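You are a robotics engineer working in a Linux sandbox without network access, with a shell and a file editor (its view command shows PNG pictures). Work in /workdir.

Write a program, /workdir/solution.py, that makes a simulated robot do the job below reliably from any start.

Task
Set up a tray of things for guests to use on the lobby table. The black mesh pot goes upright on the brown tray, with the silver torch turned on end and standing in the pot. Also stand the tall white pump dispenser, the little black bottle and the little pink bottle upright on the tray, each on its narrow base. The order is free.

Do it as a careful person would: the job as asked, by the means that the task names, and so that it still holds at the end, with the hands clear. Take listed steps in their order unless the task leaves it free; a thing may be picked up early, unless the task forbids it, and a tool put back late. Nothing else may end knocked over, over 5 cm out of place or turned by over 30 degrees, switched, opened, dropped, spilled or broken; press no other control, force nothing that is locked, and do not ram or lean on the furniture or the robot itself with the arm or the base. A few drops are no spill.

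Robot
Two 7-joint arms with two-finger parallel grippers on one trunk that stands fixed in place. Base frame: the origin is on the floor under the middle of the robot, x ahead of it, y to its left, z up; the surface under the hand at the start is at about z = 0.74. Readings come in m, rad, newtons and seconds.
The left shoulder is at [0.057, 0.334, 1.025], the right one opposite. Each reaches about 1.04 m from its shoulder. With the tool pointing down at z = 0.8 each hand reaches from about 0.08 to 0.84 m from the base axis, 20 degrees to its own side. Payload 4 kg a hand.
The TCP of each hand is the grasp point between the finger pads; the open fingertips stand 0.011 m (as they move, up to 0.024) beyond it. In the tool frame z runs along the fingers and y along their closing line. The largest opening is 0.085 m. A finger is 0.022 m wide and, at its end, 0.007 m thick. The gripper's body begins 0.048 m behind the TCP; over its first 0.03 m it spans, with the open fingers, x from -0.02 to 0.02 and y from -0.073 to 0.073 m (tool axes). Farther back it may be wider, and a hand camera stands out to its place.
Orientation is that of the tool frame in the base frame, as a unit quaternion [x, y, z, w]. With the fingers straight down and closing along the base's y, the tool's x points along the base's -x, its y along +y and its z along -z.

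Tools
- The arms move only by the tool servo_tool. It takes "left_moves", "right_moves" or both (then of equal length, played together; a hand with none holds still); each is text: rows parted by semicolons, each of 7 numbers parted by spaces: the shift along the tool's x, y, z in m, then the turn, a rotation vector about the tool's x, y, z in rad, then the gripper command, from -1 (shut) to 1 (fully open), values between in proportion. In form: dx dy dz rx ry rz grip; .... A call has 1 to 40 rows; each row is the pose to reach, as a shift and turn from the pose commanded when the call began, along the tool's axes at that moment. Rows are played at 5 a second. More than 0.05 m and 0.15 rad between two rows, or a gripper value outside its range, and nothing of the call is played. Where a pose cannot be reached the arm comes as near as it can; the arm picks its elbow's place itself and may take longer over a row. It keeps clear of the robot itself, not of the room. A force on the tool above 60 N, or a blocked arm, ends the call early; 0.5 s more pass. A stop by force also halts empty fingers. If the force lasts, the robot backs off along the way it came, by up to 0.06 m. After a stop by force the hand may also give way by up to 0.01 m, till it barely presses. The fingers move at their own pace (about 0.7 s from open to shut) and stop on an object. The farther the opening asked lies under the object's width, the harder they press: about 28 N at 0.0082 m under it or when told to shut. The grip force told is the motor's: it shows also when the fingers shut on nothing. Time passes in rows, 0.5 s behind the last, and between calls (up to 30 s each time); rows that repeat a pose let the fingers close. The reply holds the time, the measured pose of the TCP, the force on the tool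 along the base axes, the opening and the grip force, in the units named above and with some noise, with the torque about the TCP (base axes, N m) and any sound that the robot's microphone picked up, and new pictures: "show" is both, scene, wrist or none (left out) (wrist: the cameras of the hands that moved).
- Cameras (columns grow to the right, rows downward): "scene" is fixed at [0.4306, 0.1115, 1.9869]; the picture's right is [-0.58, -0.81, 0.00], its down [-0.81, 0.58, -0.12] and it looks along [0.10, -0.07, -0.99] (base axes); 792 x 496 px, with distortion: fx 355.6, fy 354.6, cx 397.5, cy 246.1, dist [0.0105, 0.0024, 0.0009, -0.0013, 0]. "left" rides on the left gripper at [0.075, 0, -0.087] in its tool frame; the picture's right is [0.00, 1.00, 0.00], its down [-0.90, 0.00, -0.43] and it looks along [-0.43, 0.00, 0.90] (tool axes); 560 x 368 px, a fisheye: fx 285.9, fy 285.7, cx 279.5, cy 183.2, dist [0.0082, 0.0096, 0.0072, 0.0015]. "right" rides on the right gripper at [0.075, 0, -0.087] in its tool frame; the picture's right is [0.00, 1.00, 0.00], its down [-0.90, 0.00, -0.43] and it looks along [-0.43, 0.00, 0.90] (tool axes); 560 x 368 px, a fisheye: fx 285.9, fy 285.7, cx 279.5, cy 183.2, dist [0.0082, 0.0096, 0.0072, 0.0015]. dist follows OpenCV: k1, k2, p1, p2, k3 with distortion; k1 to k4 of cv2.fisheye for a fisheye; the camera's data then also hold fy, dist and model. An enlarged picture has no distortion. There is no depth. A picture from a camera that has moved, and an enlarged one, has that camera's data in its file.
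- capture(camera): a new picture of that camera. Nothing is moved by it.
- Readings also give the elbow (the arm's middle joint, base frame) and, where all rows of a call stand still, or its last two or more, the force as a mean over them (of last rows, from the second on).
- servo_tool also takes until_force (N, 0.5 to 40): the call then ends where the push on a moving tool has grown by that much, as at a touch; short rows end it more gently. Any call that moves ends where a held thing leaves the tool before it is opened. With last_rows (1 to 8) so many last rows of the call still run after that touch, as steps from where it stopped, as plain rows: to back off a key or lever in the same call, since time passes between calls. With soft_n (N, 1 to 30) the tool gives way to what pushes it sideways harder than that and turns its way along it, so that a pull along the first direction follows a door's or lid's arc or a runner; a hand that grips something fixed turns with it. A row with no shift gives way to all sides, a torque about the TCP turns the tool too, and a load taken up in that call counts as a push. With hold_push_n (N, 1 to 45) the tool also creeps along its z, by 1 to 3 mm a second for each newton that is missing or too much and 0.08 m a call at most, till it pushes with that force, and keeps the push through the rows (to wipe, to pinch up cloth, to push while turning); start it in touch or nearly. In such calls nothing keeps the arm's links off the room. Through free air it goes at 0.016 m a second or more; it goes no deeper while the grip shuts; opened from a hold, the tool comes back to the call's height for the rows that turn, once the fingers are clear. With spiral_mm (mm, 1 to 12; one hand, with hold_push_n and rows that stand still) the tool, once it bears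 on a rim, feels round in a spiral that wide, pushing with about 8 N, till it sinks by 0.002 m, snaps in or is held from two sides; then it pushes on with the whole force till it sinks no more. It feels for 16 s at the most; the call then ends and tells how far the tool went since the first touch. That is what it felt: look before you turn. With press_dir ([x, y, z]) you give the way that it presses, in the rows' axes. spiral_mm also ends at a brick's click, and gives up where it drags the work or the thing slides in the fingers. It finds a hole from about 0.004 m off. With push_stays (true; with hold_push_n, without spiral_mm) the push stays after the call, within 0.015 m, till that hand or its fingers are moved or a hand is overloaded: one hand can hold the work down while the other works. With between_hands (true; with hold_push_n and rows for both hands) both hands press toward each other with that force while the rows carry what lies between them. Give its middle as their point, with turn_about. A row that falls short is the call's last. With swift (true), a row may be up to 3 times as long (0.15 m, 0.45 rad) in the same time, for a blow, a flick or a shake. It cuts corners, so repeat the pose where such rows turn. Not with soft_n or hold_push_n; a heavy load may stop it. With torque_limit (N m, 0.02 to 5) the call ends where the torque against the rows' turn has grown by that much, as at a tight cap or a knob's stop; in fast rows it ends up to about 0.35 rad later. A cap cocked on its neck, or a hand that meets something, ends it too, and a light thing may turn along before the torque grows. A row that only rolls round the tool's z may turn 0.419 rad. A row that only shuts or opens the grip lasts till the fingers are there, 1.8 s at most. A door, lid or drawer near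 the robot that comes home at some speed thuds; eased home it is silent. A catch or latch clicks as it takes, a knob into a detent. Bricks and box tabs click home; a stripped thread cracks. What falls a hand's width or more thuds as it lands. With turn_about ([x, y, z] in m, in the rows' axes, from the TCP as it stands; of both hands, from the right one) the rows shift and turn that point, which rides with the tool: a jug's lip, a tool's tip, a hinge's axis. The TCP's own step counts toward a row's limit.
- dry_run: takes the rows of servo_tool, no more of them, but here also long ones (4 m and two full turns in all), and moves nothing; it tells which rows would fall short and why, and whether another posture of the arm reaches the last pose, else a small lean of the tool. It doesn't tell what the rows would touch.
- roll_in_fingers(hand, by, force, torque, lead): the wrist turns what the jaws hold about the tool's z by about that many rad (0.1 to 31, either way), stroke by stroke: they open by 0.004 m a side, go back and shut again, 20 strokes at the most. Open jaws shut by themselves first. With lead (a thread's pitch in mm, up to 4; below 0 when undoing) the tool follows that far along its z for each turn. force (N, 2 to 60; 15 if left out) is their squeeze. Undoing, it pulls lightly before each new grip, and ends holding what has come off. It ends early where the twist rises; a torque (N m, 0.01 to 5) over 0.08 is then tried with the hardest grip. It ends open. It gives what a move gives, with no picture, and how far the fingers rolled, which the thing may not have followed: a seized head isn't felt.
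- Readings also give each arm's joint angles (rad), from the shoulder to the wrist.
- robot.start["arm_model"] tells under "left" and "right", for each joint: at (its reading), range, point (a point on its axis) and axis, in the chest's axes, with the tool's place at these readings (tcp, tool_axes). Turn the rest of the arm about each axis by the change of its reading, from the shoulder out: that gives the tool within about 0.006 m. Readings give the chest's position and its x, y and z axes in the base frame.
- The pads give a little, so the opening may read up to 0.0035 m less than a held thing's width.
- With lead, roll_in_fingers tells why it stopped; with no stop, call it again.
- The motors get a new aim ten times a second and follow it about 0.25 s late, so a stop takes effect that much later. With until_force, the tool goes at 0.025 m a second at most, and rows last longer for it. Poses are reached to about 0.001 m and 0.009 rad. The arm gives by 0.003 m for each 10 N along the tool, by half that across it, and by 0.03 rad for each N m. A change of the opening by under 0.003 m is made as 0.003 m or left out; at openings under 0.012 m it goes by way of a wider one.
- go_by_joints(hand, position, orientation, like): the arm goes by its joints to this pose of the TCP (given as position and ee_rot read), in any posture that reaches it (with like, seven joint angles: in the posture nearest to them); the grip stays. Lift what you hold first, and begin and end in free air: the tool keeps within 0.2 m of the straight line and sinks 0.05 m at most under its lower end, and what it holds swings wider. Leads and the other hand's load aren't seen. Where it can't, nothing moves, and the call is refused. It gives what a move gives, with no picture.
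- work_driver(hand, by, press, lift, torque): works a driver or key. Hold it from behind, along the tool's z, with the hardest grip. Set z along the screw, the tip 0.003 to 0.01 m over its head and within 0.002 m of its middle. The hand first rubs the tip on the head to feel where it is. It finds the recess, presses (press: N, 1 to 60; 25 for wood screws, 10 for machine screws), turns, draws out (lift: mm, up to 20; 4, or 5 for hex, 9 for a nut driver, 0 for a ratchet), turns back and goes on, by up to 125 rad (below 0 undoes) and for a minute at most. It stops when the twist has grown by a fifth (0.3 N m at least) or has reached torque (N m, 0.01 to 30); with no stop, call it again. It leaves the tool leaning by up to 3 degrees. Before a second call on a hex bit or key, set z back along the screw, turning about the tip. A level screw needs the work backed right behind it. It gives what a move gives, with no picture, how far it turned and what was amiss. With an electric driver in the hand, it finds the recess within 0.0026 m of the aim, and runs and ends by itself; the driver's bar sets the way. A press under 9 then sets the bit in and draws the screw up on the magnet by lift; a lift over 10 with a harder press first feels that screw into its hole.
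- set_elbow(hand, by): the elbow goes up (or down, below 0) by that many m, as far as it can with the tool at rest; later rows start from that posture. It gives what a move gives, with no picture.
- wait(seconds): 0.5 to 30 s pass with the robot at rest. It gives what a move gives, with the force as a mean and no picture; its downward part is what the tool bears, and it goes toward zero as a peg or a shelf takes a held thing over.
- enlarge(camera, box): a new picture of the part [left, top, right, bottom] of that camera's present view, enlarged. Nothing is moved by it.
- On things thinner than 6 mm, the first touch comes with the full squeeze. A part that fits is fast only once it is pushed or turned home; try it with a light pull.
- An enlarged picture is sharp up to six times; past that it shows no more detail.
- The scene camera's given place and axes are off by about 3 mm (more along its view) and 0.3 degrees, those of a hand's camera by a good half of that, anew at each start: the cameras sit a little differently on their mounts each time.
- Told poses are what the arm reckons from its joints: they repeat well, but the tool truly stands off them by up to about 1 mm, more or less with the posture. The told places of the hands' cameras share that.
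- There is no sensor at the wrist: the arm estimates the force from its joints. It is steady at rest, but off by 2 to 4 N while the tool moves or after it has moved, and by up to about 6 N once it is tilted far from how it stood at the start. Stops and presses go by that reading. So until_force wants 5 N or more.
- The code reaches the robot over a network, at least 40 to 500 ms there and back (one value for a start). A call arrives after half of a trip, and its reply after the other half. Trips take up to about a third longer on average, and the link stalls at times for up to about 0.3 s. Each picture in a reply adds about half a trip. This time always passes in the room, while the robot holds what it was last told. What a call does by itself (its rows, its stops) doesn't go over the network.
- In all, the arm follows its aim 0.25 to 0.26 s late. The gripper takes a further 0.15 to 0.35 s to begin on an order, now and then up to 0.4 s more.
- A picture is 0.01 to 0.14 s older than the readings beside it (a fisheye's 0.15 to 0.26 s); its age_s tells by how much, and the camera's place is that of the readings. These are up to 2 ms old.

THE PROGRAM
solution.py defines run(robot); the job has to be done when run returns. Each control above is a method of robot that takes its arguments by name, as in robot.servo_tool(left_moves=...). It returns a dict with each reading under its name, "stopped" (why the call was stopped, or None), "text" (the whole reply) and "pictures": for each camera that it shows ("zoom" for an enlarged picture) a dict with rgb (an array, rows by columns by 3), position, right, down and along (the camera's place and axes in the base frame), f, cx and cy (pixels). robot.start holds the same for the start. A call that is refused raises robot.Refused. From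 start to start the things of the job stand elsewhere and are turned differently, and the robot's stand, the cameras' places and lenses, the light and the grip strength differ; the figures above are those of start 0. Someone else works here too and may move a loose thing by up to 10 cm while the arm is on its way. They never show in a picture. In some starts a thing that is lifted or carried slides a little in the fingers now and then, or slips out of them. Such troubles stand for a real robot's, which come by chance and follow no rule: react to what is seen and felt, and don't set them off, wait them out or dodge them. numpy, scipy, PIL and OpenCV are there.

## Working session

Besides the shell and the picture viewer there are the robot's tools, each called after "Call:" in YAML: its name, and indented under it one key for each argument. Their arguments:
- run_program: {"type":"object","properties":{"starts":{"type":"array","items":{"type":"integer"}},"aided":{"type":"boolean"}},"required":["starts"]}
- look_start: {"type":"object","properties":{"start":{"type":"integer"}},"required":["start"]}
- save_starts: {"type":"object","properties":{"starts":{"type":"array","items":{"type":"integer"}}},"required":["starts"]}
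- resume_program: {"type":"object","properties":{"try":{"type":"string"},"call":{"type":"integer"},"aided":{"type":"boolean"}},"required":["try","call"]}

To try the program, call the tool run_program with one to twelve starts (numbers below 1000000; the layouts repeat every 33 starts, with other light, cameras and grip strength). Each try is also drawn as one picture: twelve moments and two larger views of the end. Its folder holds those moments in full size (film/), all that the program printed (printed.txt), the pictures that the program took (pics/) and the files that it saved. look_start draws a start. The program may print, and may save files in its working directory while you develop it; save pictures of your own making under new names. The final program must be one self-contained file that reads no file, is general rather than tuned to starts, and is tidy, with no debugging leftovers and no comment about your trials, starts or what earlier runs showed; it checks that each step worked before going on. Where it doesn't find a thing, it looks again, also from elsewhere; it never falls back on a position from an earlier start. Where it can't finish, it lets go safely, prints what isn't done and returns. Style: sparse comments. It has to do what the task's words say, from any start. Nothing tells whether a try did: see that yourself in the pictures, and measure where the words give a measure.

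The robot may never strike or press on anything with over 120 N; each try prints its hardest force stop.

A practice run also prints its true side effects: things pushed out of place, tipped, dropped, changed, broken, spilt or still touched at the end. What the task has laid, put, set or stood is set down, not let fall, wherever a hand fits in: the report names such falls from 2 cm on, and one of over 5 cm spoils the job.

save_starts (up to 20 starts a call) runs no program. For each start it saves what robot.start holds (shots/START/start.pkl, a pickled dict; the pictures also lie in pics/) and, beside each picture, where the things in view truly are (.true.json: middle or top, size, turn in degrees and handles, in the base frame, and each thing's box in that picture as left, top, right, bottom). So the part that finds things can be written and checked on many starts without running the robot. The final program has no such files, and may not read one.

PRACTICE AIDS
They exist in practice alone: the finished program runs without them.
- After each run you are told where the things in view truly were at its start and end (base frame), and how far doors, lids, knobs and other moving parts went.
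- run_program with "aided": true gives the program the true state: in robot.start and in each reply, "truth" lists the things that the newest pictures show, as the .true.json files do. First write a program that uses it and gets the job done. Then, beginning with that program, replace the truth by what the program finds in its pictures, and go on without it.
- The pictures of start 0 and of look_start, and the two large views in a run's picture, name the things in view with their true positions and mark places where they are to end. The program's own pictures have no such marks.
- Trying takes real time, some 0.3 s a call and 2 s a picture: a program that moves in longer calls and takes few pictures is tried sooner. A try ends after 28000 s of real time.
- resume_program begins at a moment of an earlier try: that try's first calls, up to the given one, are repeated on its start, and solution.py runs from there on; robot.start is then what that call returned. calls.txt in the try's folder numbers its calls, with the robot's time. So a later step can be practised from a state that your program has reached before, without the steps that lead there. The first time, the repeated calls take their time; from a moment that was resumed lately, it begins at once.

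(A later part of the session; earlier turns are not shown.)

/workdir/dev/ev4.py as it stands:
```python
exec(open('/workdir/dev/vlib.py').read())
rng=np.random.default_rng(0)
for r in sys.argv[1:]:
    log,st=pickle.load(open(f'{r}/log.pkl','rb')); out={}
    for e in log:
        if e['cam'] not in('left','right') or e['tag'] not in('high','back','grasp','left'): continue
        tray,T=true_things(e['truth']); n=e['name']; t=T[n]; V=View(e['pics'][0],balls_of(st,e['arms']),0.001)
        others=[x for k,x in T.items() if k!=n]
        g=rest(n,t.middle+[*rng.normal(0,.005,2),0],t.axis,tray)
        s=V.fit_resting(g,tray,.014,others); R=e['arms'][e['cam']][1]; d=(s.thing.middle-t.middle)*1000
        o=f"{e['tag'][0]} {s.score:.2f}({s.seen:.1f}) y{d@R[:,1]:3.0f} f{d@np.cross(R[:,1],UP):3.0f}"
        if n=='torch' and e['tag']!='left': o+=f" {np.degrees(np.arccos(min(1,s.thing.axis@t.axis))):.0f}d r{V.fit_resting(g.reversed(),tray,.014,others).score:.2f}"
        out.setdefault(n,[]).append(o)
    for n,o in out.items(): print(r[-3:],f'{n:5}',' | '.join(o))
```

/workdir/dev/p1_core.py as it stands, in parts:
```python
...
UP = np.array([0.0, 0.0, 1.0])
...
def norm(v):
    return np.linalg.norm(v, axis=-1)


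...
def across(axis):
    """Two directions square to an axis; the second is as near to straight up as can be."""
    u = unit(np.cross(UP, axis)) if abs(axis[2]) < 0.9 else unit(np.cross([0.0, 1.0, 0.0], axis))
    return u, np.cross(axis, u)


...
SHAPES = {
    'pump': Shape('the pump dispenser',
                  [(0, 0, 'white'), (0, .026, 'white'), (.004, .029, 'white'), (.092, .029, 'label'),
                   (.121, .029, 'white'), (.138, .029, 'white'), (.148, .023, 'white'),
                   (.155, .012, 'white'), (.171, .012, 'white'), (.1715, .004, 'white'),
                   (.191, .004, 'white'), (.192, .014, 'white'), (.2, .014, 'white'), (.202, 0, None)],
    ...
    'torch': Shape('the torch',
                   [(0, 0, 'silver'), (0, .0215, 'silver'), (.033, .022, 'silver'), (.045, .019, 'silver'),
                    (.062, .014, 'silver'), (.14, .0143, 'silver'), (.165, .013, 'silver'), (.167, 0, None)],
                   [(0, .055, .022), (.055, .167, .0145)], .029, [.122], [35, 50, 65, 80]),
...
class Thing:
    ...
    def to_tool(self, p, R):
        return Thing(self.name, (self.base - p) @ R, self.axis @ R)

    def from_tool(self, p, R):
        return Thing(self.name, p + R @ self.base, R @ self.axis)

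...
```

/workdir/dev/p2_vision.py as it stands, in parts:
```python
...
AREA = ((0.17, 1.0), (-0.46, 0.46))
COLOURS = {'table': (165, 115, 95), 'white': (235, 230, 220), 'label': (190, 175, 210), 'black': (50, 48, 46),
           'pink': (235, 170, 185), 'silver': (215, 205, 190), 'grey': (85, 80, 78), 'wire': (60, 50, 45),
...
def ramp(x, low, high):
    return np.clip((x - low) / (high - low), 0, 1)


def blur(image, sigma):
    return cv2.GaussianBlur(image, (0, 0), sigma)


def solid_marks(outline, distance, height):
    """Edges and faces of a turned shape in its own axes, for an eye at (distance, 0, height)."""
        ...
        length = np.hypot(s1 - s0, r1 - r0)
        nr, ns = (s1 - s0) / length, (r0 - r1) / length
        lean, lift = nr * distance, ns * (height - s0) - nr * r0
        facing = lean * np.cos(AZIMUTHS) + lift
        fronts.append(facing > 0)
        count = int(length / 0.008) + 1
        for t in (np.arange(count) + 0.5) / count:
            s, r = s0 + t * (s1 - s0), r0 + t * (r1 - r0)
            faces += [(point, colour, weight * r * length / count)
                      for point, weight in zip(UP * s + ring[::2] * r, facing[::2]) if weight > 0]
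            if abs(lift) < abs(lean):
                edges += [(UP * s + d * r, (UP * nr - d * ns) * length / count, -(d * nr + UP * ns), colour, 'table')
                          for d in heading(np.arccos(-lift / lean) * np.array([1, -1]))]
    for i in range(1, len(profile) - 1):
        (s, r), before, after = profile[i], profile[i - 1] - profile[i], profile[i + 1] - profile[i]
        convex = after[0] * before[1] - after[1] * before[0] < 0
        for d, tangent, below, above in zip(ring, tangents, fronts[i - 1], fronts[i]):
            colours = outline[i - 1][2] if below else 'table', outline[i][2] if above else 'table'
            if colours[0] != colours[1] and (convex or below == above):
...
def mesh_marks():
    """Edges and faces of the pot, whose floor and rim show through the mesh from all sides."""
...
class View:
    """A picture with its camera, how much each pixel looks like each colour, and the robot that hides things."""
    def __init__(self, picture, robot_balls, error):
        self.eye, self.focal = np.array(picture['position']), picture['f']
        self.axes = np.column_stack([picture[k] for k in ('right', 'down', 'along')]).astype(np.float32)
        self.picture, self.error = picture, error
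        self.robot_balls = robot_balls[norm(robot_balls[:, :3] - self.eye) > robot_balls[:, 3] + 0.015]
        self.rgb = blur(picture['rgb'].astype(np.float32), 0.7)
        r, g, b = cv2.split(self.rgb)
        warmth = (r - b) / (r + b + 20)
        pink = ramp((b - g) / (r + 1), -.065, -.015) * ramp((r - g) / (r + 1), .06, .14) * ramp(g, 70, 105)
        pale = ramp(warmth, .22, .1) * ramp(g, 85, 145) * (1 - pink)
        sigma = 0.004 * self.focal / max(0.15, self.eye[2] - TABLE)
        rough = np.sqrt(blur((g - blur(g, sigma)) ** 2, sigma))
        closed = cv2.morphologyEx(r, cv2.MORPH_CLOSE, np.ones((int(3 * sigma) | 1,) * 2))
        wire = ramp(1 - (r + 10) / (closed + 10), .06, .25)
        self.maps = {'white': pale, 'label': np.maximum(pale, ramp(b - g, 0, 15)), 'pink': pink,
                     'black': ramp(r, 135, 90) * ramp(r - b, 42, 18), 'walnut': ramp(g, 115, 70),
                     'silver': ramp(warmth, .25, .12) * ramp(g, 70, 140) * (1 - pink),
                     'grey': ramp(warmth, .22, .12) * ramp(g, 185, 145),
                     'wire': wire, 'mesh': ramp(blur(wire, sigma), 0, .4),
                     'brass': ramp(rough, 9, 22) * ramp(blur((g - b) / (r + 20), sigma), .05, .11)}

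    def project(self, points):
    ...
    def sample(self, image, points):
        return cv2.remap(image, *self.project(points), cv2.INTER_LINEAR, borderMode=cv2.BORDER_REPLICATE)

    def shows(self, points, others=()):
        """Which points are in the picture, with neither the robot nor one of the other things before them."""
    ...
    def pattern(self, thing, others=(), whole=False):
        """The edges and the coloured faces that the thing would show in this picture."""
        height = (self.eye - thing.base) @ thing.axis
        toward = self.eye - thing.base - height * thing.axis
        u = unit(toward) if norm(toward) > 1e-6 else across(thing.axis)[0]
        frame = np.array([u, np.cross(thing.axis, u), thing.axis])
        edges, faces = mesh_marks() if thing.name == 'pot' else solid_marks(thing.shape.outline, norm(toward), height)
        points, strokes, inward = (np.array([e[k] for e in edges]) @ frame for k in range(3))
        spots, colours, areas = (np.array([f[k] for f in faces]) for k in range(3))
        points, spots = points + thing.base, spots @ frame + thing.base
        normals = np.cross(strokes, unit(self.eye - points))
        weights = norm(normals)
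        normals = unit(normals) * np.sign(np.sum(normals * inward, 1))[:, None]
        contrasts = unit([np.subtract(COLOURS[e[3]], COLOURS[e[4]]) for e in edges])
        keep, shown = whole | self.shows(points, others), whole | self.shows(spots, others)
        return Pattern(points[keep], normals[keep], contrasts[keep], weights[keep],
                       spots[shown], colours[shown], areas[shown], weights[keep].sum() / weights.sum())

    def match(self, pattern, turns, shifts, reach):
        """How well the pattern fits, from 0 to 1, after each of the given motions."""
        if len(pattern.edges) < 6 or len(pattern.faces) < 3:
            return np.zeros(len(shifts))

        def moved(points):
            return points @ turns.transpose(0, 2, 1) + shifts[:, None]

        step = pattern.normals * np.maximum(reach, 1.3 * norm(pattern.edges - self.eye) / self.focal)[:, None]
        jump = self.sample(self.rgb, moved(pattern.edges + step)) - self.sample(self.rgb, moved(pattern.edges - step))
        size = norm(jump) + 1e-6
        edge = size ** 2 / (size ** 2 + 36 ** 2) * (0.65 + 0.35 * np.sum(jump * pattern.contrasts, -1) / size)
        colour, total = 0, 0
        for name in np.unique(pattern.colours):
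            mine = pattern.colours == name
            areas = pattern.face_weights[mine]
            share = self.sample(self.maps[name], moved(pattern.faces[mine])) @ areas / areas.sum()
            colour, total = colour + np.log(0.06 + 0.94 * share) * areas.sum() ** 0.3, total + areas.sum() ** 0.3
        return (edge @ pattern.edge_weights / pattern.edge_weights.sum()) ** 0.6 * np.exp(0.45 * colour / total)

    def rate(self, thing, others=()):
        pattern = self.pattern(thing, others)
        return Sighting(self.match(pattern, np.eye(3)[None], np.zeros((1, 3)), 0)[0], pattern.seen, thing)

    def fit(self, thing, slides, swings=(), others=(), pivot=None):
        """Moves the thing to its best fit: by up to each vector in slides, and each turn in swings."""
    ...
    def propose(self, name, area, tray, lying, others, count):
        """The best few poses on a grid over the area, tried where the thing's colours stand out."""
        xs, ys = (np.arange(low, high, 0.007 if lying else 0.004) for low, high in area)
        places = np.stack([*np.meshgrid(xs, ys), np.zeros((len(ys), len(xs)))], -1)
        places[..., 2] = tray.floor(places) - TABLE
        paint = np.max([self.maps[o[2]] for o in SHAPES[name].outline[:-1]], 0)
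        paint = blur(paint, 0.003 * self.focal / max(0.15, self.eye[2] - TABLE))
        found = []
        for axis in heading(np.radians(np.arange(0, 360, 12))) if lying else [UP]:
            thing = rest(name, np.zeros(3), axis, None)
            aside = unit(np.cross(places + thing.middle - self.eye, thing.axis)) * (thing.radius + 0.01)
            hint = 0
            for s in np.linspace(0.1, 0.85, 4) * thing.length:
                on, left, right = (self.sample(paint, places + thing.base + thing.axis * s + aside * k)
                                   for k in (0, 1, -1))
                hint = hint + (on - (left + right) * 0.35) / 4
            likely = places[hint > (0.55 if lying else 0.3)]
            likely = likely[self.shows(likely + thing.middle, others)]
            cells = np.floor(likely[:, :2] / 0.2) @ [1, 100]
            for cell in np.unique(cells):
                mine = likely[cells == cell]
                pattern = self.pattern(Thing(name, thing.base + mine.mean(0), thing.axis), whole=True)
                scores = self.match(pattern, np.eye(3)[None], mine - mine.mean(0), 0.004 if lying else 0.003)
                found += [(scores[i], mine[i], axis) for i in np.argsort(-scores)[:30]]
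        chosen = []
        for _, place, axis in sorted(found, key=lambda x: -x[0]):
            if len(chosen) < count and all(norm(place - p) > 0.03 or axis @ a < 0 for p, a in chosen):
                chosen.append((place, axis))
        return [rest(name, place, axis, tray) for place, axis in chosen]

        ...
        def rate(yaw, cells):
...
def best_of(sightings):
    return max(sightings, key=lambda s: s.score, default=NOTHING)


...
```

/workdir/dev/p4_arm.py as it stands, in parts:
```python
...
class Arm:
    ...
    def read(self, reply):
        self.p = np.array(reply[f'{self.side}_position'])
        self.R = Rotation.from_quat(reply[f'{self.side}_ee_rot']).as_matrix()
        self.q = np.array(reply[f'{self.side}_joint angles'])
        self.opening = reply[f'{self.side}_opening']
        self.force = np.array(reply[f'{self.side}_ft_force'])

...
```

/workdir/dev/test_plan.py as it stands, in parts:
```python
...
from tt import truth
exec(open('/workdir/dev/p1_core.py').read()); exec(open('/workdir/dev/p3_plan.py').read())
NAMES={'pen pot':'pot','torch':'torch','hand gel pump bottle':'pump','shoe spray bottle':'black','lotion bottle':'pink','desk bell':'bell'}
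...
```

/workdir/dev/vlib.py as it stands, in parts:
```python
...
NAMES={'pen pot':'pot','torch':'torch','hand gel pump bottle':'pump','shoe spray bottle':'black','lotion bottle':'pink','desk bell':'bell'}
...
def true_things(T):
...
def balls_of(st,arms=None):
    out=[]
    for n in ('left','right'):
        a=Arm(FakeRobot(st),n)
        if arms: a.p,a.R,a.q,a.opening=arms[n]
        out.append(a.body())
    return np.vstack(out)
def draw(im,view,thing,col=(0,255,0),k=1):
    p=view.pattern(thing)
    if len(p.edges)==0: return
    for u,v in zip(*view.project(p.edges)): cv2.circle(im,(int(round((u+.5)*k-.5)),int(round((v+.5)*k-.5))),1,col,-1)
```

View /workdir/v/a.png

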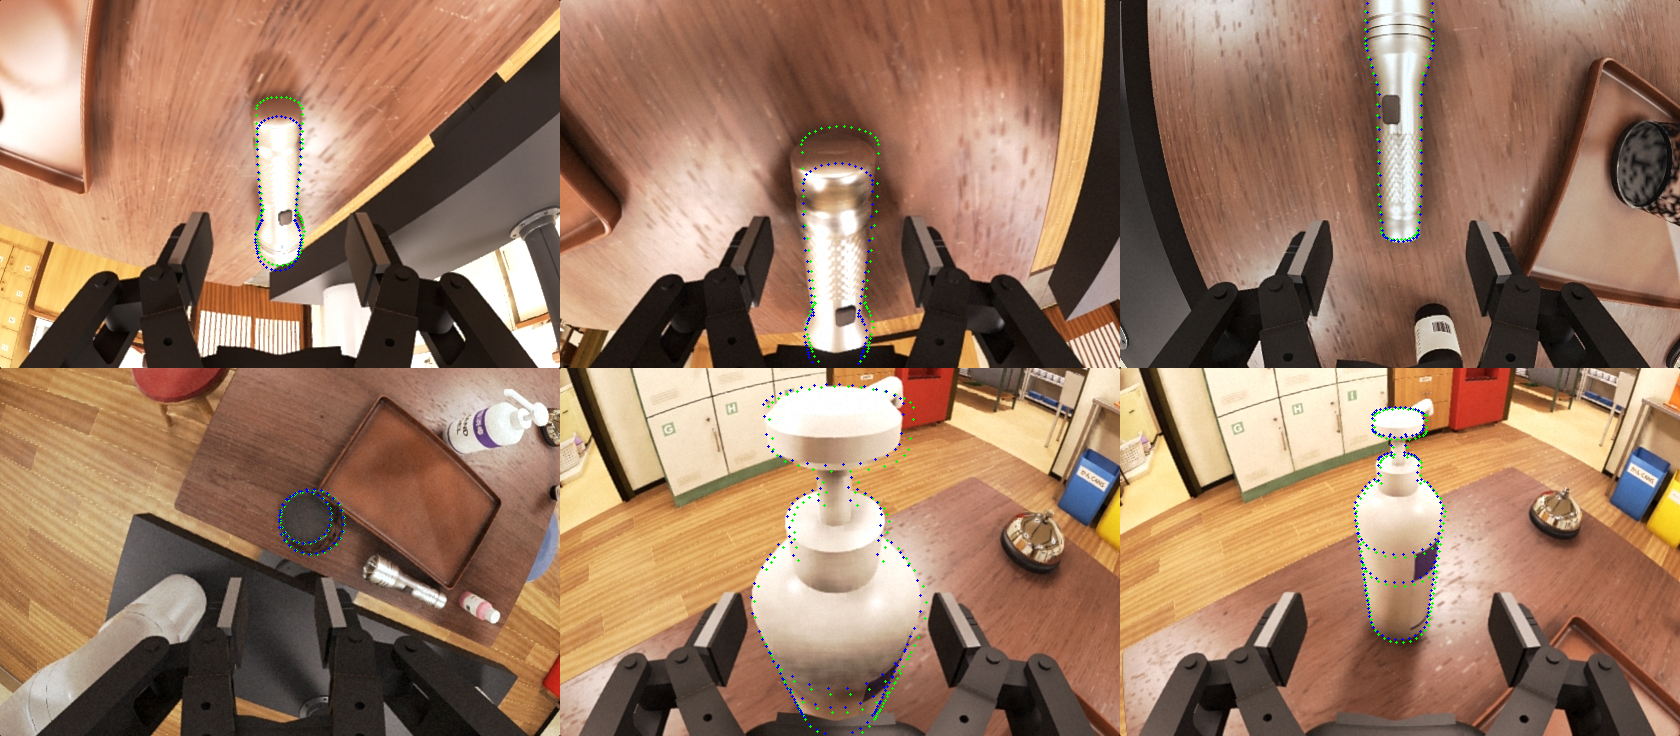

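```bash
cd /workdir && python3 - <<'EOF'
s=open('dev/p1_core.py').read()
s=s.replace("""[(0, 0, 'white'), (0, .026, 'white'), (.004, .029, 'white'), (.092, .029, 'label'),
                   (.121, .029, 'white'), (.138, .029, 'white'), (.148, .023, 'white'),
""","""[(0, 0, 'white'), (0, .026, 'white'), (.004, .029, 'white'), (.138, .029, 'white'), (.148, .023, 'white'),
""")
s=s.replace("[(0, 0, 'silver'), (0, .0215, 'silver')","[(0, 0, 'mirror'), (0, .0215, 'silver')").replace("(.165, .013, 'silver'), (.167, 0, None)","(.165, .013, 'mirror'), (.167, 0, None)")
open('dev/p1_core.py','w').write(s)
s=open('dev/p2_vision.py').read()
s=s.replace("'label': (190, 175, 210), ","")
s=s.replace("self.maps = {'white': pale, 'label': np.maximum(pale, ramp(b - g, 0, 15)), 'pink': pink,","purple = ramp(b - g, 5, 20) * ramp(b - r, -5, 10)\n        self.maps = {'white': np.maximum(pale, purple), 'pink': pink,")
s=s.replace("pale = ramp(warmth, .22, .1) * ramp(g, 85, 145) * (1 - pink)","pale = ramp(warmth, .24, .12) * ramp(g, 80, 135) * (1 - pink)")
s=s.replace("""            faces += [(point, colour, weight * r * length / count)
                      for point, weight in zip(UP * s + ring[::2] * r, facing[::2]) if weight > 0]""","""            faces += [(point, colour, weight * r * length / count) for point, weight
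                      in zip(UP * s + ring[::2] * r, facing[::2]) if weight > 0 and colour != 'table']""")
s=s.replace("            if abs(lift) < abs(lean):","            if abs(lift) < abs(lean) and colour != 'table':")
s=s.replace("""        edges, faces = mesh_marks() if thing.name == 'pot' else solid_marks(thing.shape.outline, norm(toward), height)
""","""        mirrored = 'silver' if thing.axis[2] > 0.7 else 'table'
        outline = [(s, r, mirrored if colour == 'mirror' else colour) for s, r, colour in thing.shape.outline]
        edges, faces = mesh_marks() if thing.name == 'pot' else solid_marks(outline, norm(toward), height)
""")
s=s.replace("""        jump = self.sample(self.rgb, moved(pattern.edges + step)) - self.sample(self.rgb, moved(pattern.edges - step))
        size = norm(jump) + 1e-6
        edge = size ** 2 / (size ** 2 + 36 ** 2) * (0.65 + 0.35 * np.sum(jump * pattern.contrasts, -1) / size)
""","""        inner, outer = (self.sample(self.rgb, moved(pattern.edges + step * side)) for side in (1, -1))
        size, faint = norm(inner - outer) + 1e-6, 12 + 0.08 * (inner + outer).mean(-1)
        agrees = np.sum((inner - outer) * pattern.contrasts, -1) / size
        edge = size ** 2 / (size ** 2 + faint ** 2) * (0.65 + 0.35 * agrees)
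""")
s=s.replace("paint = np.max([self.maps[o[2]] for o in SHAPES[name].outline[:-1]], 0)","paint = np.max([self.maps[o[2]] for o in SHAPES[name].outline if o[2] in self.maps], 0)")
open('dev/p2_vision.py','w').write(s)
EOF
cat > dev/ev5.py <<'EOF'
exec(open('/workdir/dev/vlib.py').read())
for r in sys.argv[1:]:
    log,st=pickle.load(open(f'{r}/log.pkl','rb')); out={}
    for e in log:
        if e['cam'] not in('left','right') or e['tag'] not in('grasp','shut','lift','via','over','low','down'): continue
        tray,T=true_things(e['truth']); n=e['name']; V=View(e['pics'][0],balls_of(st,e['arms']),0.001)
        p,R=e['arms'][e['cam']][:2]; key=[k for k,v in NAMES.items() if v==n][0]; c=(np.array(e['truth'][key]['centre'])-p)@R
        if e['tag']=='grasp': g=T[n]; continue
        if e['tag']=='shut':
            s=V.fit(g,np.eye(3)[:2]*.006); held=ref=s.thing.to_tool(p,R); c0=c; out[n]=[f'{s.score:.2f}({s.seen:.1f})']; continue
        t=held.from_tool(p,R); s0=V.rate(t); side=np.cross(R[:,1],t.axis)
        s=V.fit(t,[t.axis*.012,side*.004],[R[:,1]*.12],pivot=p)
        far=V.fit(Thing(n,t.base-t.axis*.03,t.axis),[t.axis*.022]); far=V.fit(far.thing,[t.axis*.006,side*.004],[R[:,1]*.12],pivot=p)
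        s=best_of([s,far]); held=s.thing.to_tool(p,R); d=(held.middle-ref.middle)*1000; dt=(c-c0)*1000; sd=np.cross([0,1,0],ref.axis)
        out[n].append(f"{s0.score:.2f}>{s.score:.2f} {d@ref.axis:3.0f}/{dt@ref.axis:3.0f} {d@sd:2.0f}/{dt@sd:2.0f} {np.degrees(held.axis@sd):2.0f}d")
    for n,o in out.items(): print(r[-3:],f'{n:5}','|'.join(o))
EOF
export OMP_NUM_THREADS=1 OPENBLAS_NUM_THREADS=1; python3 dev/ev4.py runs/007_start3 runs/008_* | sort -k2,2 -s | grep -v 'black\|pink' > dev/o1.txt & python3 dev/ev5.py runs/007_start3 runs/008_* | sort -k2,2 -s; wait; cat dev/o1.txt
```

```text
rt3 black 0.65(0.9)|0.64>0.67  -9/  1  2/ 0  1d|0.64>0.74  -5/  0  1/-0  1d|0.67>0.69  -5/  0  1/-0  1d|0.64>0.66  -6/  1  2/-0 -0d|0.64>0.65  -4/ -0  1/-0 -0d
100 black 0.70(1.0)|0.67>0.75   3/ -0 -1/-0  0d|0.72>0.75   4/ -1 -1/-0 -1d|0.71>0.72   3/ -0 -1/ 0 -0d|0.68>0.70   5/  0 -1/ 0 -1d|0.67>0.68   5/ -0 -1/ 0 -1d
101 black 0.52(1.0)|0.48>0.68   3/  0  1/-0 -1d|0.61>0.64   4/  1  1/ 0 -0d|0.62>0.65   3/  1  1/ 0 -0d|0.61>0.63   2/  1  1/ 0  0d|0.63>0.61   6/  0  1/-0  1d
103 black 0.71(0.9)|0.73>0.75  -2/ -0  1/ 0  1d|0.71>0.79  -4/ -3  0/ 0  1d|0.76>0.76  -4/ -3  0/ 0  1d|0.74>0.75  -5/ -3 -0/ 0  1d|0.73>0.75  -5/ -3  0/ 0  1d
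104 black 0.67(1.0)|0.65>0.66  -1/  0  0/ 0  0d|0.67>0.68  -1/  0  0/-0 -1d|0.60>0.65  -4/  0  0/ 0  0d|0.53>0.63  -5/  0  1/ 0  1d|0.63>0.63  -5/  1  1/ 0  1d
105 black 0.75(1.0)|0.25>0.81 -30/-30  0/ 0 -0d|0.78>0.81 -31/-30  0/-0 -0d|0.81>0.82 -29/-30 -0/ 1 -0d|0.78>0.79 -31/-30  0/-0 -0d|0.80>0.81 -30/-30 -0/-0 -1d
106 black 0.69(1.0)|0.69>0.73  10/  0 -2/ 0 -1d|0.66>0.68  12/  0 -2/ 0 -2d|0.60>0.61  -3/  1  1/ 1 -0d|0.63>0.64  -4/  1  1/ 1  0d|0.51>0.58  -9/ -4  1/ 0  0d
rt3 pink  0.74(1.0)|0.72>0.73  -1/ -1 -0/-0  1d|0.71>0.67  -3/ -0  0/-1  1d|0.65>0.64  -4/ -0  1/-0  1d|0.65>0.68  -1/ -0 -0/-0  1d|0.68>0.65  -3/ -1  0/-0  1d
100 pink  0.59(1.0)|0.60>0.79   5/  0  0/-0  1d|0.84>0.85   6/  0  0/-0  1d|0.78>0.81   5/  1  0/-0  1d|0.85>0.84   5/  1 -0/ 0  1d|0.77>0.82   5/  1  0/-0  1d
101 pink  0.79(0.9)|0.80>0.83  -1/  1 -1/-1  1d|0.75>0.77  -0/  0 -0/-0  1d|0.66>0.69  -2/  1 -1/-1  2d|0.81>0.79   0/  0 -1/-1  0d|0.74>0.80   0/  0 -0/-1  1d
103 pink  0.76(1.0)|0.75>0.76  -1/ -0  0/ 0  1d|0.76>0.77   0/ -0 -0/-0  0d|0.66>0.70   1/ -0  0/ 0  0d|0.67>0.71   0/ -1  0/ 0  0d|0.68>0.73  -4/ -3  0/-0  0d
104 pink  0.73(1.0)|0.69>0.81   2/ -0 -1/-0  0d|0.78>0.79   3/ -0 -1/ 0  0d|0.69>0.69   2/ -0 -1/-0  0d|0.70>0.71   2/ -0 -1/-0  0d|0.70>0.70   2/ -1 -1/-0  0d
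105 pink  0.67(0.9)|0.61>0.62  -7/ -0  2/-0  2d|0.60>0.75  -2/ -2 -0/-1  0d|0.68>0.66  -4/ -2  0/ 0  1d|0.67>0.69  -1/ -2 -1/-0  0d|0.71>0.70  -3/ -3  0/-0  1d
106 pink  0.75(1.0)|0.71>0.74  -4/  1  1/-0  1d|0.76>0.78  -3/ -1  0/ 0  0d|0.71>0.74 -10/ -4  1/-0  1d|0.74>0.78  -9/ -4  0/ 0  0d|0.78>0.80  -8/ -4  0/-0  0d
rt3 pot   0.68(0.8)|0.68>0.70  -2/ -1  0/ 0 -1d|0.66>0.69   0/ -1  0/-0 -0d|0.45>0.70  -2/ -2 -1/-2  5d|0.69>0.68  -1/ -1 -1/-2  5d|0.65>0.67  -0/ -1 -1/-3  4d
100 pot   0.72(0.7)|0.71>0.71   1/ -1 -0/-0  1d|0.70>0.71   2/ -1 -0/ 0  1d|0.70>0.72   2/ -0 -2/ 0 -2d|0.69>0.70   1/ -1 -2/ 0 -1d|0.64>0.72   3/ -0 -1/ 0  1d
101 pot   0.69(0.7)|0.66>0.68  -2/ -0  0/ 0 -1d|0.46>0.62  -1/  0 -6/-3  2d|0.62>0.65  -1/ -1 -6/-4  3d|0.63>0.66  -1/ -1 -6/-3  3d|0.64>0.68  -0/ -0 -4/-4  7d
103 pot   0.69(0.8)|0.70>0.71  -1/ -0  2/ 1  1d|0.68>0.71  -0/ -1  1/ 0  1d|0.69>0.71  -1/ -0 -1/-0 -1d|0.70>0.70  -1/ -0 -0/ 0 -1d|0.70>0.70  -2/ -0 -0/ 1 -1d
104 pot   0.70(0.8)|0.69>0.74   1/  1 -0/ 0 -1d|0.65>0.70  -0/  0  0/ 0 -0d|0.69>0.71   1/  1 -0/-0 -1d|0.70>0.71  -0/ -0 -0/ 1 -1d|0.72>0.73   0/  1 -0/-0 -0d
105 pot   0.68(0.8)|0.68>0.70   1/ -0  0/ 0  0d|0.73>0.74   2/  1  0/ 0 -0d|0.66>0.73  -1/ -0  0/ 0 -1d|0.74>0.75  -1/ -1 -0/ 0 -1d|0.72>0.73  -1/ -0  0/ 0 -1d
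106 pot   0.63(0.8)|0.48>0.68  -3/ -1 -3/-2  1d|0.67>0.69  -3/ -1 -2/-2  1d|0.65>0.69  -2/ -1 -2/-2  1d|0.67>0.71  -2/ -1 -0/-2  3d|0.70>0.72  -1/ -1 -1/-2  3d
rt3 pump  0.37(0.8)|0.29>0.44   3/  4 -3/-1  4d|0.29>0.40  -1/  0 -3/-0  3d|0.41>0.42  -1/  1 -3/ 0  3d|0.45>0.45  -1/  0 -3/-0  3d|0.48>0.48  -1/  0 -3/-0  3d
100 pump  0.36(1.0)|0.37>0.40   1/  1 -2/-1  2d|0.34>0.35   0/  1 -1/-1 -1d|0.35>0.33   4/  1 -1/ 0 -0d|0.34>0.35   4/  1 -0/-0  0d|0.32>0.36   6/  1  0/ 0  3d
101 pump  0.44(0.9)|0.47>0.49  -1/  1 -2/-1  1d|0.47>0.47  -0/  1 -5/-1  4d|0.44>0.45   0/  1 -4/ 0  4d|0.46>0.47  -0/  1 -1/-0  1d|0.49>0.50  -1/  1 -2/-1  1d
103 pump  0.48(0.8)|0.47>0.52   1/ -0 -1/ 1 -1d|0.49>0.49   1/  0 -0/-0 -0d|0.53>0.56   0/ -0 -0/ 0 -1d|0.55>0.56   1/ -0 -0/ 0 -0d|0.60>0.60   1/ -0 -0/ 0 -0d
104 pump  0.53(0.8)|0.53>0.61   2/ -0 -0/ 0  0d|0.60>0.60   2/ -0 -1/-0 -0d|0.54>0.51   2/ -0 -1/ 0 -1d|0.54>0.58   3/ -0  0/ 0 -0d|0.54>0.54   2/ -1  1/-0  0d
105 pump  0.40(0.9)|0.40>0.37   2/  1 -2/-0  2d|0.35>0.39   1/  0 -2/ 0  3d|0.33>0.40   1/  0 -0/ 0 -0d|0.43>0.39   1/  1 -1/ 1 -1d|0.40>0.40   1/  1 -1/-0 -1d
106 pump  0.45(0.9)|0.42>0.47  -0/  0 -2/-0  3d|0.21>0.36 -30/-40 -12/-25 12d|0.32>0.37 -31/-40 -15/-26 13d|0.33>0.42 -55/-37 -20/-25 10d|0.33>0.39 -51/-32 -17/-26 12d
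rt3 torch 0.55(0.9)|0.45>0.52   4/ -0 -5/-0  4d|0.33>0.37   2/ -1 -7/-0  4d|0.16>0.20   1/ -1 -1/-0 -5d|0.20>0.19   0/ -0  1/-0 -10d|0.18>0.19   0/ -1  1/-1 -10d
100 torch 0.61(1.0)|0.64>0.66 -16/ -0  1/ 0  2d|0.31>0.43 -64/ -0 10/-0 -3d|0.23>0.28 -50/ -0 21/ 1 -6d|0.20>0.27 -43/ -0 33/ 0 -11d|0.26>0.25 -51/ -0 47/-1 -17d
101 torch 0.54(0.8)|0.42>0.56 -14/ -0 -8/ 1  9d|0.29>0.33 -20/ -0 -6/ 1 11d|0.09>0.13  -1/  0 -5/ 1  8d|0.14>0.21   5/ -0  2/ 1 -0d|0.19>0.22  17/ -1  4/ 0 -5d
103 torch 0.55(1.0)|0.16>0.18   2/  9  6/-71 -2d
104 torch 0.52(0.8)|0.52>0.62   3/  0 11/-1 -9d|0.44>0.55 -50/ -0 -3/-0  2d|0.30>0.37 -53/ -0 -5/-0 -0d|0.24>0.27 -52/  0 -14/-1  4d|0.21>0.36 -67/  0  1/-0 -7d
105 torch 0.61(0.8)|0.58>0.61  -3/ -0 -1/ 1 -1d|0.33>0.33   3/ -0 -5/ 1 -2d|0.20>0.24   1/ -0  1/ 1 -5d|0.20>0.21  15/ -0  4/ 0 -6d|0.20>0.24  19/ -1 10/ 0 -6d
rt3 pot   h 0.52(1.0) y -2 f -0 | b 0.63(1.0) y -2 f  1 | g 0.71(0.8) y -2 f  1 | l 0.62(1.0) y -1 f  1
100 pot   h 0.51(1.0) y -4 f  0 | b 0.63(1.0) y -3 f  0 | g 0.70(0.8) y -1 f  1 | l 0.65(1.0) y -2 f  1
101 pot   h 0.54(1.0) y -1 f  2 | b 0.66(1.0) y -1 f  1 | g 0.66(0.8) y -1 f  1 | l 0.64(0.9) y -2 f  1
103 pot   h 0.54(1.0) y -2 f -2 | b 0.66(1.0) y -3 f  0 | g 0.72(0.8) y -2 f  1 | l 0.65(1.0) y -4 f -1
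104 pot   h 0.58(1.0) y  0 f  2 | b 0.67(1.0) y  2 f  3 | g 0.70(0.8) y  2 f  3 | l 0.67(0.9) y  1 f  3
105 pot   h 0.55(1.0) y -0 f  2 | b 0.64(0.9) y  0 f  2 | g 0.73(0.8) y -0 f  2 | l 0.67(0.9) y  1 f  1
106 pot   h 0.50(1.0) y -1 f -0 | b 0.60(1.0) y  1 f -1 | g 0.64(0.8) y -1 f  2 | l 0.61(0.9) y  0 f  0
rt3 pump  h 0.69(1.0) y -2 f -2 | b 0.53(1.0) y -1 f -2 | g 0.34(0.8) y -1 f -2 | l 0.65(1.0) y -2 f -2
100 pump  h 0.79(1.0) y -3 f -1 | b 0.59(1.0) y -3 f -1 | g 0.37(1.0) y -4 f -3 | l 0.56(1.0) y -2 f -4
101 pump  h 0.72(1.0) y -2 f -2 | b 0.54(1.0) y -2 f -3 | g 0.41(0.9) y -1 f -1 | l 0.65(1.0) y -1 f -2
103 pump  h 0.59(1.0) y  2 f -3 | b 0.62(1.0) y  1 f  0 | g 0.46(0.8) y  1 f  0 | l 0.78(1.0) y  0 f  1
104 pump  h 0.80(1.0) y -1 f  1 | b 0.77(1.0) y  0 f  1 | g 0.50(0.8) y -1 f  1 | l 0.65(1.0) y -0 f  2
105 pump  h 0.83(1.0) y -2 f -1 | b 0.82(1.0) y -1 f -1 | g 0.40(0.9) y -2 f -1 | l 0.81(1.0) y -1 f -2
106 pump  h 0.75(1.0) y  1 f -1 | b 0.54(1.0) y  1 f -0 | g 0.41(0.8) y  1 f -0 | l 0.84(1.0) y  1 f -0
rt3 torch h 0.80(1.0) y -1 f -2 2d r0.68 | b 0.68(1.0) y  1 f  2 2d r0.55 | g 0.53(0.9) y  0 f  6 1d r0.49 | l 0.30(0.4) y  0 f-13
100 torch h 0.70(0.8) y -1 f -6 1d r0.70 | b 0.63(1.0) y -1 f -0 1d r0.46 | g 0.60(1.0) y -0 f  7 1d r0.41 | l 0.36(0.4) y -1 f -7
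101 torch h 0.81(1.0) y -2 f  2 1d r0.66 | b 0.71(1.0) y -2 f  4 1d r0.54 | g 0.60(0.9) y -2 f  4 1d r0.50 | l 0.31(0.4) y -3 f -9
103 torch h 0.72(0.8) y -3 f -5 1d r0.65 | b 0.69(1.0) y -2 f -6 1d r0.50 | g 0.57(1.0) y -1 f -1 2d r0.43
104 torch h 0.84(1.0) y  0 f  3 1d r0.72 | b 0.71(0.8) y  1 f -8 0d r0.54 | g 0.57(0.8) y -0 f  6 2d r0.47 | l 0.71(0.4) y  1 f -6
105 torch h 0.83(1.0) y -3 f  2 1d r0.67 | b 0.78(1.0) y -2 f  4 1d r0.58 | g 0.69(0.9) y -1 f  4 1d r0.49 | l 0.36(0.4) y -3 f -9
```

```bash
cd /workdir && grep -h "^torch" runs/00[78]*/printed.txt; cat > dev/dbg8.py <<'EOF'
exec(open('/workdir/dev/vlib.py').read())
ims=[]
for spec in sys.argv[1:]:
    r,n,tags=spec.split(':')
    log,st=pickle.load(open(glob.glob(f'runs/00[78]_start{r}')[0]+'/log.pkl','rb'))
    L={e['tag']:e for e in log if e['cam'] in('left','right') and e['name']==n}
    e=L['shut']; held=true_things(e['truth'])[1][n].to_tool(*e['arms'][e['cam']][:2])
    for tag in tags.split(','):
        e=L[tag]; V=View(e['pics'][0],balls_of(st,e['arms']),0.001); im=e['pics'][0]['rgb'].copy()
        draw(im,V,held.from_tool(*e['arms'][e['cam']][:2])); ims.append(im)
ims+=[ims[0]*0]*(-len(ims)%3)
cv2.imwrite('/workdir/v/a.png',np.vstack([np.hstack(ims[i:i+3]) for i in range(0,len(ims),3)])[...,::-1])
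EOF
python3 dev/dbg8.py 104:torch:lift,over,down 101:torch:lift,over,down 106:pump:lift,via,low
```

```text
torch left [0.12 1.4  1.   0.  ]
torch right [0.12 1.13 1.   0.  ]
torch left [0.12 1.4  1.   0.  ]
torch right [0.12 1.13 1.   0.  ]
torch left [ 0.12  1.4  -1.    0.  ]
torch left [0.12 1.4  1.   0.  ]
torch no plan
```

View /workdir/v/a.png

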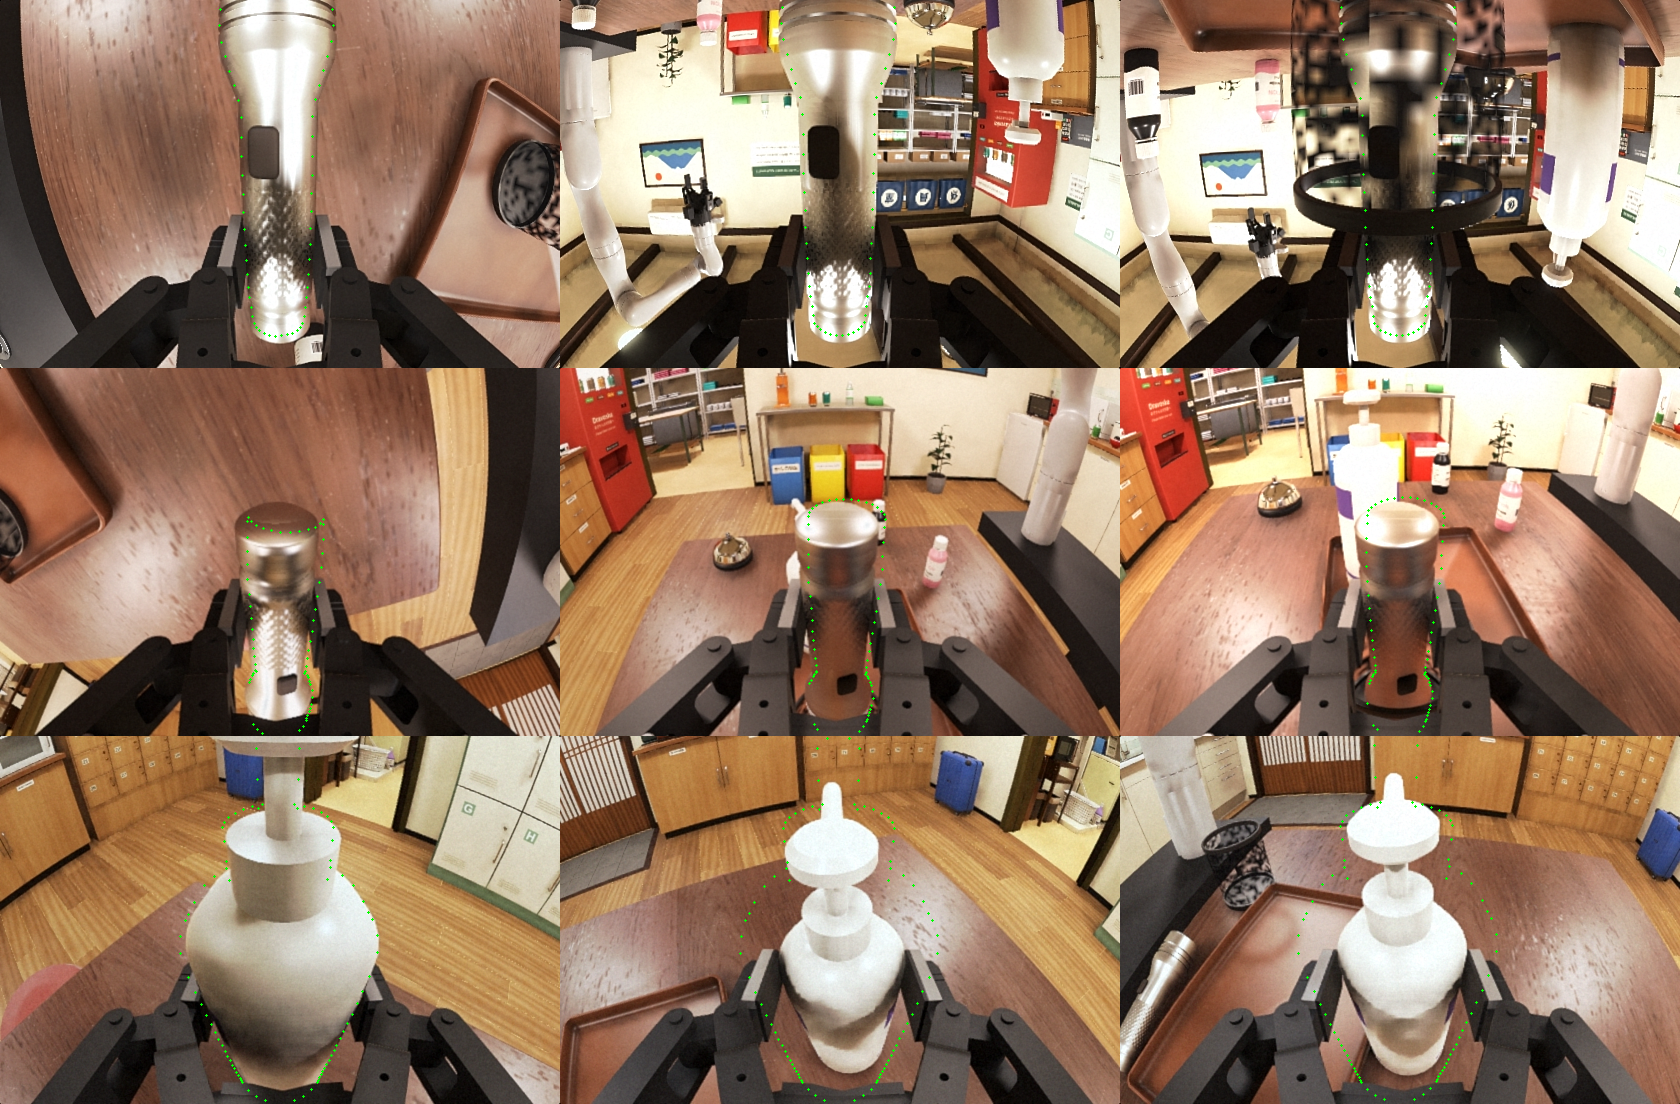

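```bash
cd /workdir && cat > dev/ev6.py <<'EOF'
exec(open('/workdir/dev/vlib.py').read())
def feat(V):
    g=np.log(blur(V.rgb.mean(2),1.2)+20); gy=cv2.Sobel(g,-1,0,1)/8; gx=cv2.Sobel(g,-1,1,0)/8
    return gy/np.sqrt(gx*gx+gy*gy+.012**2)
def mask_of(V,t):
    P=V.pattern(t); m=np.zeros(V.rgb.shape[:2],np.uint8)
    u,v=across(t.axis); a=np.linspace(0,2*np.pi,90)
    hs,rs=np.array([o[:2] for o in t.shape.outline]).T
    ss=np.arange(.001,t.length,.0015)
    pts=(t.base+ss[:,None,None]*t.axis+np.interp(ss,hs,rs)[:,None,None]*(np.outer(np.cos(a),u)+np.outer(np.sin(a),v))).reshape(-1,3)
    pts=pts[V.shows(pts)]; U,W=V.project(pts); m[W.astype(int),U.astype(int)]=1
    m=cv2.morphologyEx(m,cv2.MORPH_CLOSE,np.ones((11,11)))
    m[335:]=0
    return cv2.erode(m,np.ones((7,7)))>0
def corr(a,b,m,dys):
    v,u=np.nonzero(m); x=a[v,u]; out=[]
    for dy in dys:
        y=b[np.clip(v+dy,0,len(b)-1),u]; out.append(x@y/norm(x)/norm(y))
    return np.array(out)
for r in sys.argv[1:]:
    log,st=pickle.load(open(f'{r}/log.pkl','rb')); out={}
    for e in log:
        if e['cam'] not in('left','right') or e['tag'] not in('shut','lift','via','over','low','down'): continue
        tray,T=true_things(e['truth']); n=e['name']; V=View(e['pics'][0],balls_of(st,e['arms']),0.001)
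        p,R=e['arms'][e['cam']][:2]; key=[k for k,v in NAMES.items() if v==n][0]; c=(np.array(e['truth'][key]['centre'])-p)@R
        f=feat(V)
        if e['tag']=='shut': m=mask_of(V,T[n]); out[n]=[]
        else:
            dys=np.arange(-24,25); C=corr(prev,f,m,dys); far=corr(prev,f,m,np.r_[-120:-30,30:120])
            out[n].append(f"{C.max():.2f}@{dys[C.argmax()]:3d} far{far.max():.2f} t{norm(c-c0)*1000:2.0f}")
        prev,c0=f,c
    for n,o in out.items(): print(r[-3:],f'{n:5}',' | '.join(o))
EOF
export OMP_NUM_THREADS=1 OPENBLAS_NUM_THREADS=1; python3 dev/ev6.py runs/007_start3 runs/008_* | sort -k2,2 -s
```

```text
rt3 black 0.95@  0 far0.17 t 1 | 0.91@  0 far0.23 t 1 | 0.94@  0 far0.17 t 0 | 0.94@  0 far0.13 t 0 | 0.92@  0 far0.13 t 1
100 black 0.97@  0 far0.12 t 1 | 0.86@  0 far0.10 t 1 | 0.89@  0 far0.28 t 1 | 0.93@  0 far0.29 t 0 | 0.89@  0 far0.18 t 0
101 black 0.99@  0 far0.32 t 1 | 0.98@  0 far0.41 t 0 | 0.98@  0 far0.49 t 1 | 0.99@  0 far0.52 t 0 | 0.98@  0 far0.47 t 1
103 black 0.93@  0 far0.16 t 1 | 0.84@ -2 far0.14 t 3 | 0.82@  0 far0.12 t 0 | 0.93@  0 far0.13 t 1 | 0.95@  0 far0.17 t 1
104 black 0.97@  0 far0.13 t 0 | 0.94@  0 far0.17 t 0 | 0.94@  0 far0.10 t 0 | 0.99@  0 far0.15 t 0 | 0.98@  0 far0.15 t 1
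105 black 0.22@-17 far0.19 t30 | 0.64@  0 far0.21 t 1 | 0.56@  0 far0.15 t 1 | 0.66@ -1 far0.14 t 1 | 0.95@  0 far0.15 t 1
106 black 0.92@  0 far0.12 t 0 | 0.80@  0 far0.20 t 0 | 0.83@  0 far0.21 t 1 | 0.91@  0 far0.22 t 0 | 0.72@ -3 far0.20 t 5
rt3 pink  0.96@  0 far0.38 t 1 | 0.84@  0 far0.31 t 1 | 0.92@  0 far0.22 t 1 | 0.97@  0 far0.23 t 0 | 0.97@  0 far0.25 t 1
100 pink  0.96@  0 far0.54 t 1 | 0.94@  1 far0.52 t 1 | 0.94@  0 far0.37 t 1 | 0.97@  0 far0.39 t 0 | 0.97@  0 far0.45 t 0
101 pink  0.99@  0 far0.34 t 1 | 0.98@  0 far0.41 t 1 | 0.97@  0 far0.45 t 1 | 0.98@  0 far0.46 t 1 | 0.99@  0 far0.42 t 0
103 pink  0.98@  0 far0.34 t 1 | 0.92@  0 far0.21 t 0 | 0.92@  0 far0.24 t 1 | 0.99@  0 far0.31 t 1 | 0.87@ -3 far0.21 t 3
104 pink  0.97@  0 far0.29 t 0 | 0.93@  0 far0.27 t 1 | 0.89@  0 far0.27 t 0 | 0.96@  0 far0.25 t 0 | 0.90@  0 far0.22 t 1
105 pink  0.98@  0 far0.18 t 1 | 0.88@ -2 far0.18 t 2 | 0.93@  0 far0.16 t 1 | 0.99@  0 far0.26 t 1 | 0.99@  0 far0.28 t 1
106 pink  0.91@  0 far0.17 t 1 | 0.85@ -1 far0.26 t 2 | 0.68@ -3 far0.16 t 4 | 0.80@  1 far0.16 t 0 | 0.83@  0 far0.15 t 1
rt3 pot   0.92@  0 far0.09 t 1 | 0.91@  0 far0.12 t 1 | 0.46@ -5 far0.09 t 2 | 0.88@  0 far0.09 t 1 | 0.82@  0 far0.13 t 1
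100 pot   0.70@  0 far0.12 t 1 | 0.71@  0 far0.16 t 1 | 0.83@  0 far0.07 t 1 | 0.84@  0 far0.10 t 1 | 0.83@  0 far0.10 t 1
101 pot   0.91@  0 far0.08 t 0 | 0.34@ -9 far0.10 t 4 | 0.90@  0 far0.13 t 1 | 0.95@  0 far0.13 t 1 | 0.94@  0 far0.13 t 1
103 pot   0.94@  0 far0.11 t 1 | 0.88@  0 far0.13 t 1 | 0.84@  0 far0.11 t 1 | 0.88@  0 far0.11 t 0 | 0.86@  0 far0.14 t 0
104 pot   0.95@  0 far0.11 t 1 | 0.88@  0 far0.11 t 0 | 0.86@  0 far0.10 t 1 | 0.93@  0 far0.11 t 1 | 0.97@  0 far0.10 t 2
105 pot   0.81@  0 far0.18 t 1 | 0.89@  0 far0.18 t 1 | 0.89@  0 far0.15 t 1 | 0.91@  0 far0.17 t 0 | 0.96@  0 far0.14 t 0
106 pot   0.50@ -4 far0.09 t 2 | 0.68@  0 far0.06 t 0 | 0.74@  0 far0.11 t 0 | 0.89@  0 far0.10 t 0 | 0.92@  0 far0.10 t 1
rt3 pump  0.93@  0 far0.14 t 4 | 0.85@  0 far0.09 t 4 | 0.80@  0 far0.08 t 1 | 0.95@  0 far0.10 t 1 | 0.94@  0 far0.12 t 1
100 pump  0.93@  0 far0.26 t 1 | 0.82@  0 far0.25 t 1 | 0.84@  0 far0.28 t 1 | 0.97@  0 far0.25 t 1 | 0.96@  0 far0.25 t 0
101 pump  0.96@  0 far0.22 t 1 | 0.91@  0 far0.24 t 0 | 0.87@  0 far0.21 t 1 | 0.96@  0 far0.18 t 1 | 0.96@  0 far0.19 t 0
103 pump  0.97@  0 far0.15 t 1 | 0.91@  0 far0.12 t 1 | 0.92@  0 far0.13 t 1 | 0.98@  0 far0.11 t 0 | 0.98@  0 far0.12 t 1
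104 pump  0.95@  0 far0.21 t 1 | 0.86@  0 far0.27 t 0 | 0.83@  0 far0.37 t 1 | 0.98@  0 far0.37 t 0 | 0.95@  0 far0.36 t 1
105 pump  0.94@  0 far0.21 t 1 | 0.85@  0 far0.23 t 1 | 0.85@  0 far0.15 t 0 | 0.97@  0 far0.16 t 1 | 0.96@  0 far0.15 t 1
106 pump  0.92@  0 far0.22 t 0 | 0.16@ 11 far0.14 t47 | 0.48@  1 far0.10 t 1 | 0.45@  2 far0.11 t 4 | 0.54@ -3 far0.08 t 5
rt3 torch 0.80@  0 far0.15 t 0 | 0.33@  0 far0.20 t 1 | 0.46@  0 far0.11 t 0 | 0.89@  0 far0.17 t 1 | 0.94@  0 far0.15 t 1
100 torch 0.96@  0 far0.20 t 1 | 0.41@  0 far0.23 t 1 | 0.41@ -1 far0.16 t 1 | 0.91@  0 far0.11 t 1 | 0.93@  0 far0.13 t 1
101 torch 0.88@  0 far0.15 t 1 | 0.36@  0 far0.20 t 1 | 0.54@  0 far0.22 t 0 | 0.82@  0 far0.14 t 1 | 0.87@  0 far0.12 t 1
103 torch 0.12@ 11 far0.21 t72
104 torch 0.94@  0 far0.10 t 1 | 0.34@  0 far0.06 t 1 | 0.29@  1 far0.08 t 0 | 0.55@  0 far0.10 t 1 | 0.28@-13 far0.28 t 1
105 torch 0.89@  0 far0.15 t 1 | 0.44@  0 far0.15 t 1 | 0.50@  0 far0.18 t 0 | 0.92@  0 far0.14 t 1 | 0.93@  0 far0.14 t 0
```

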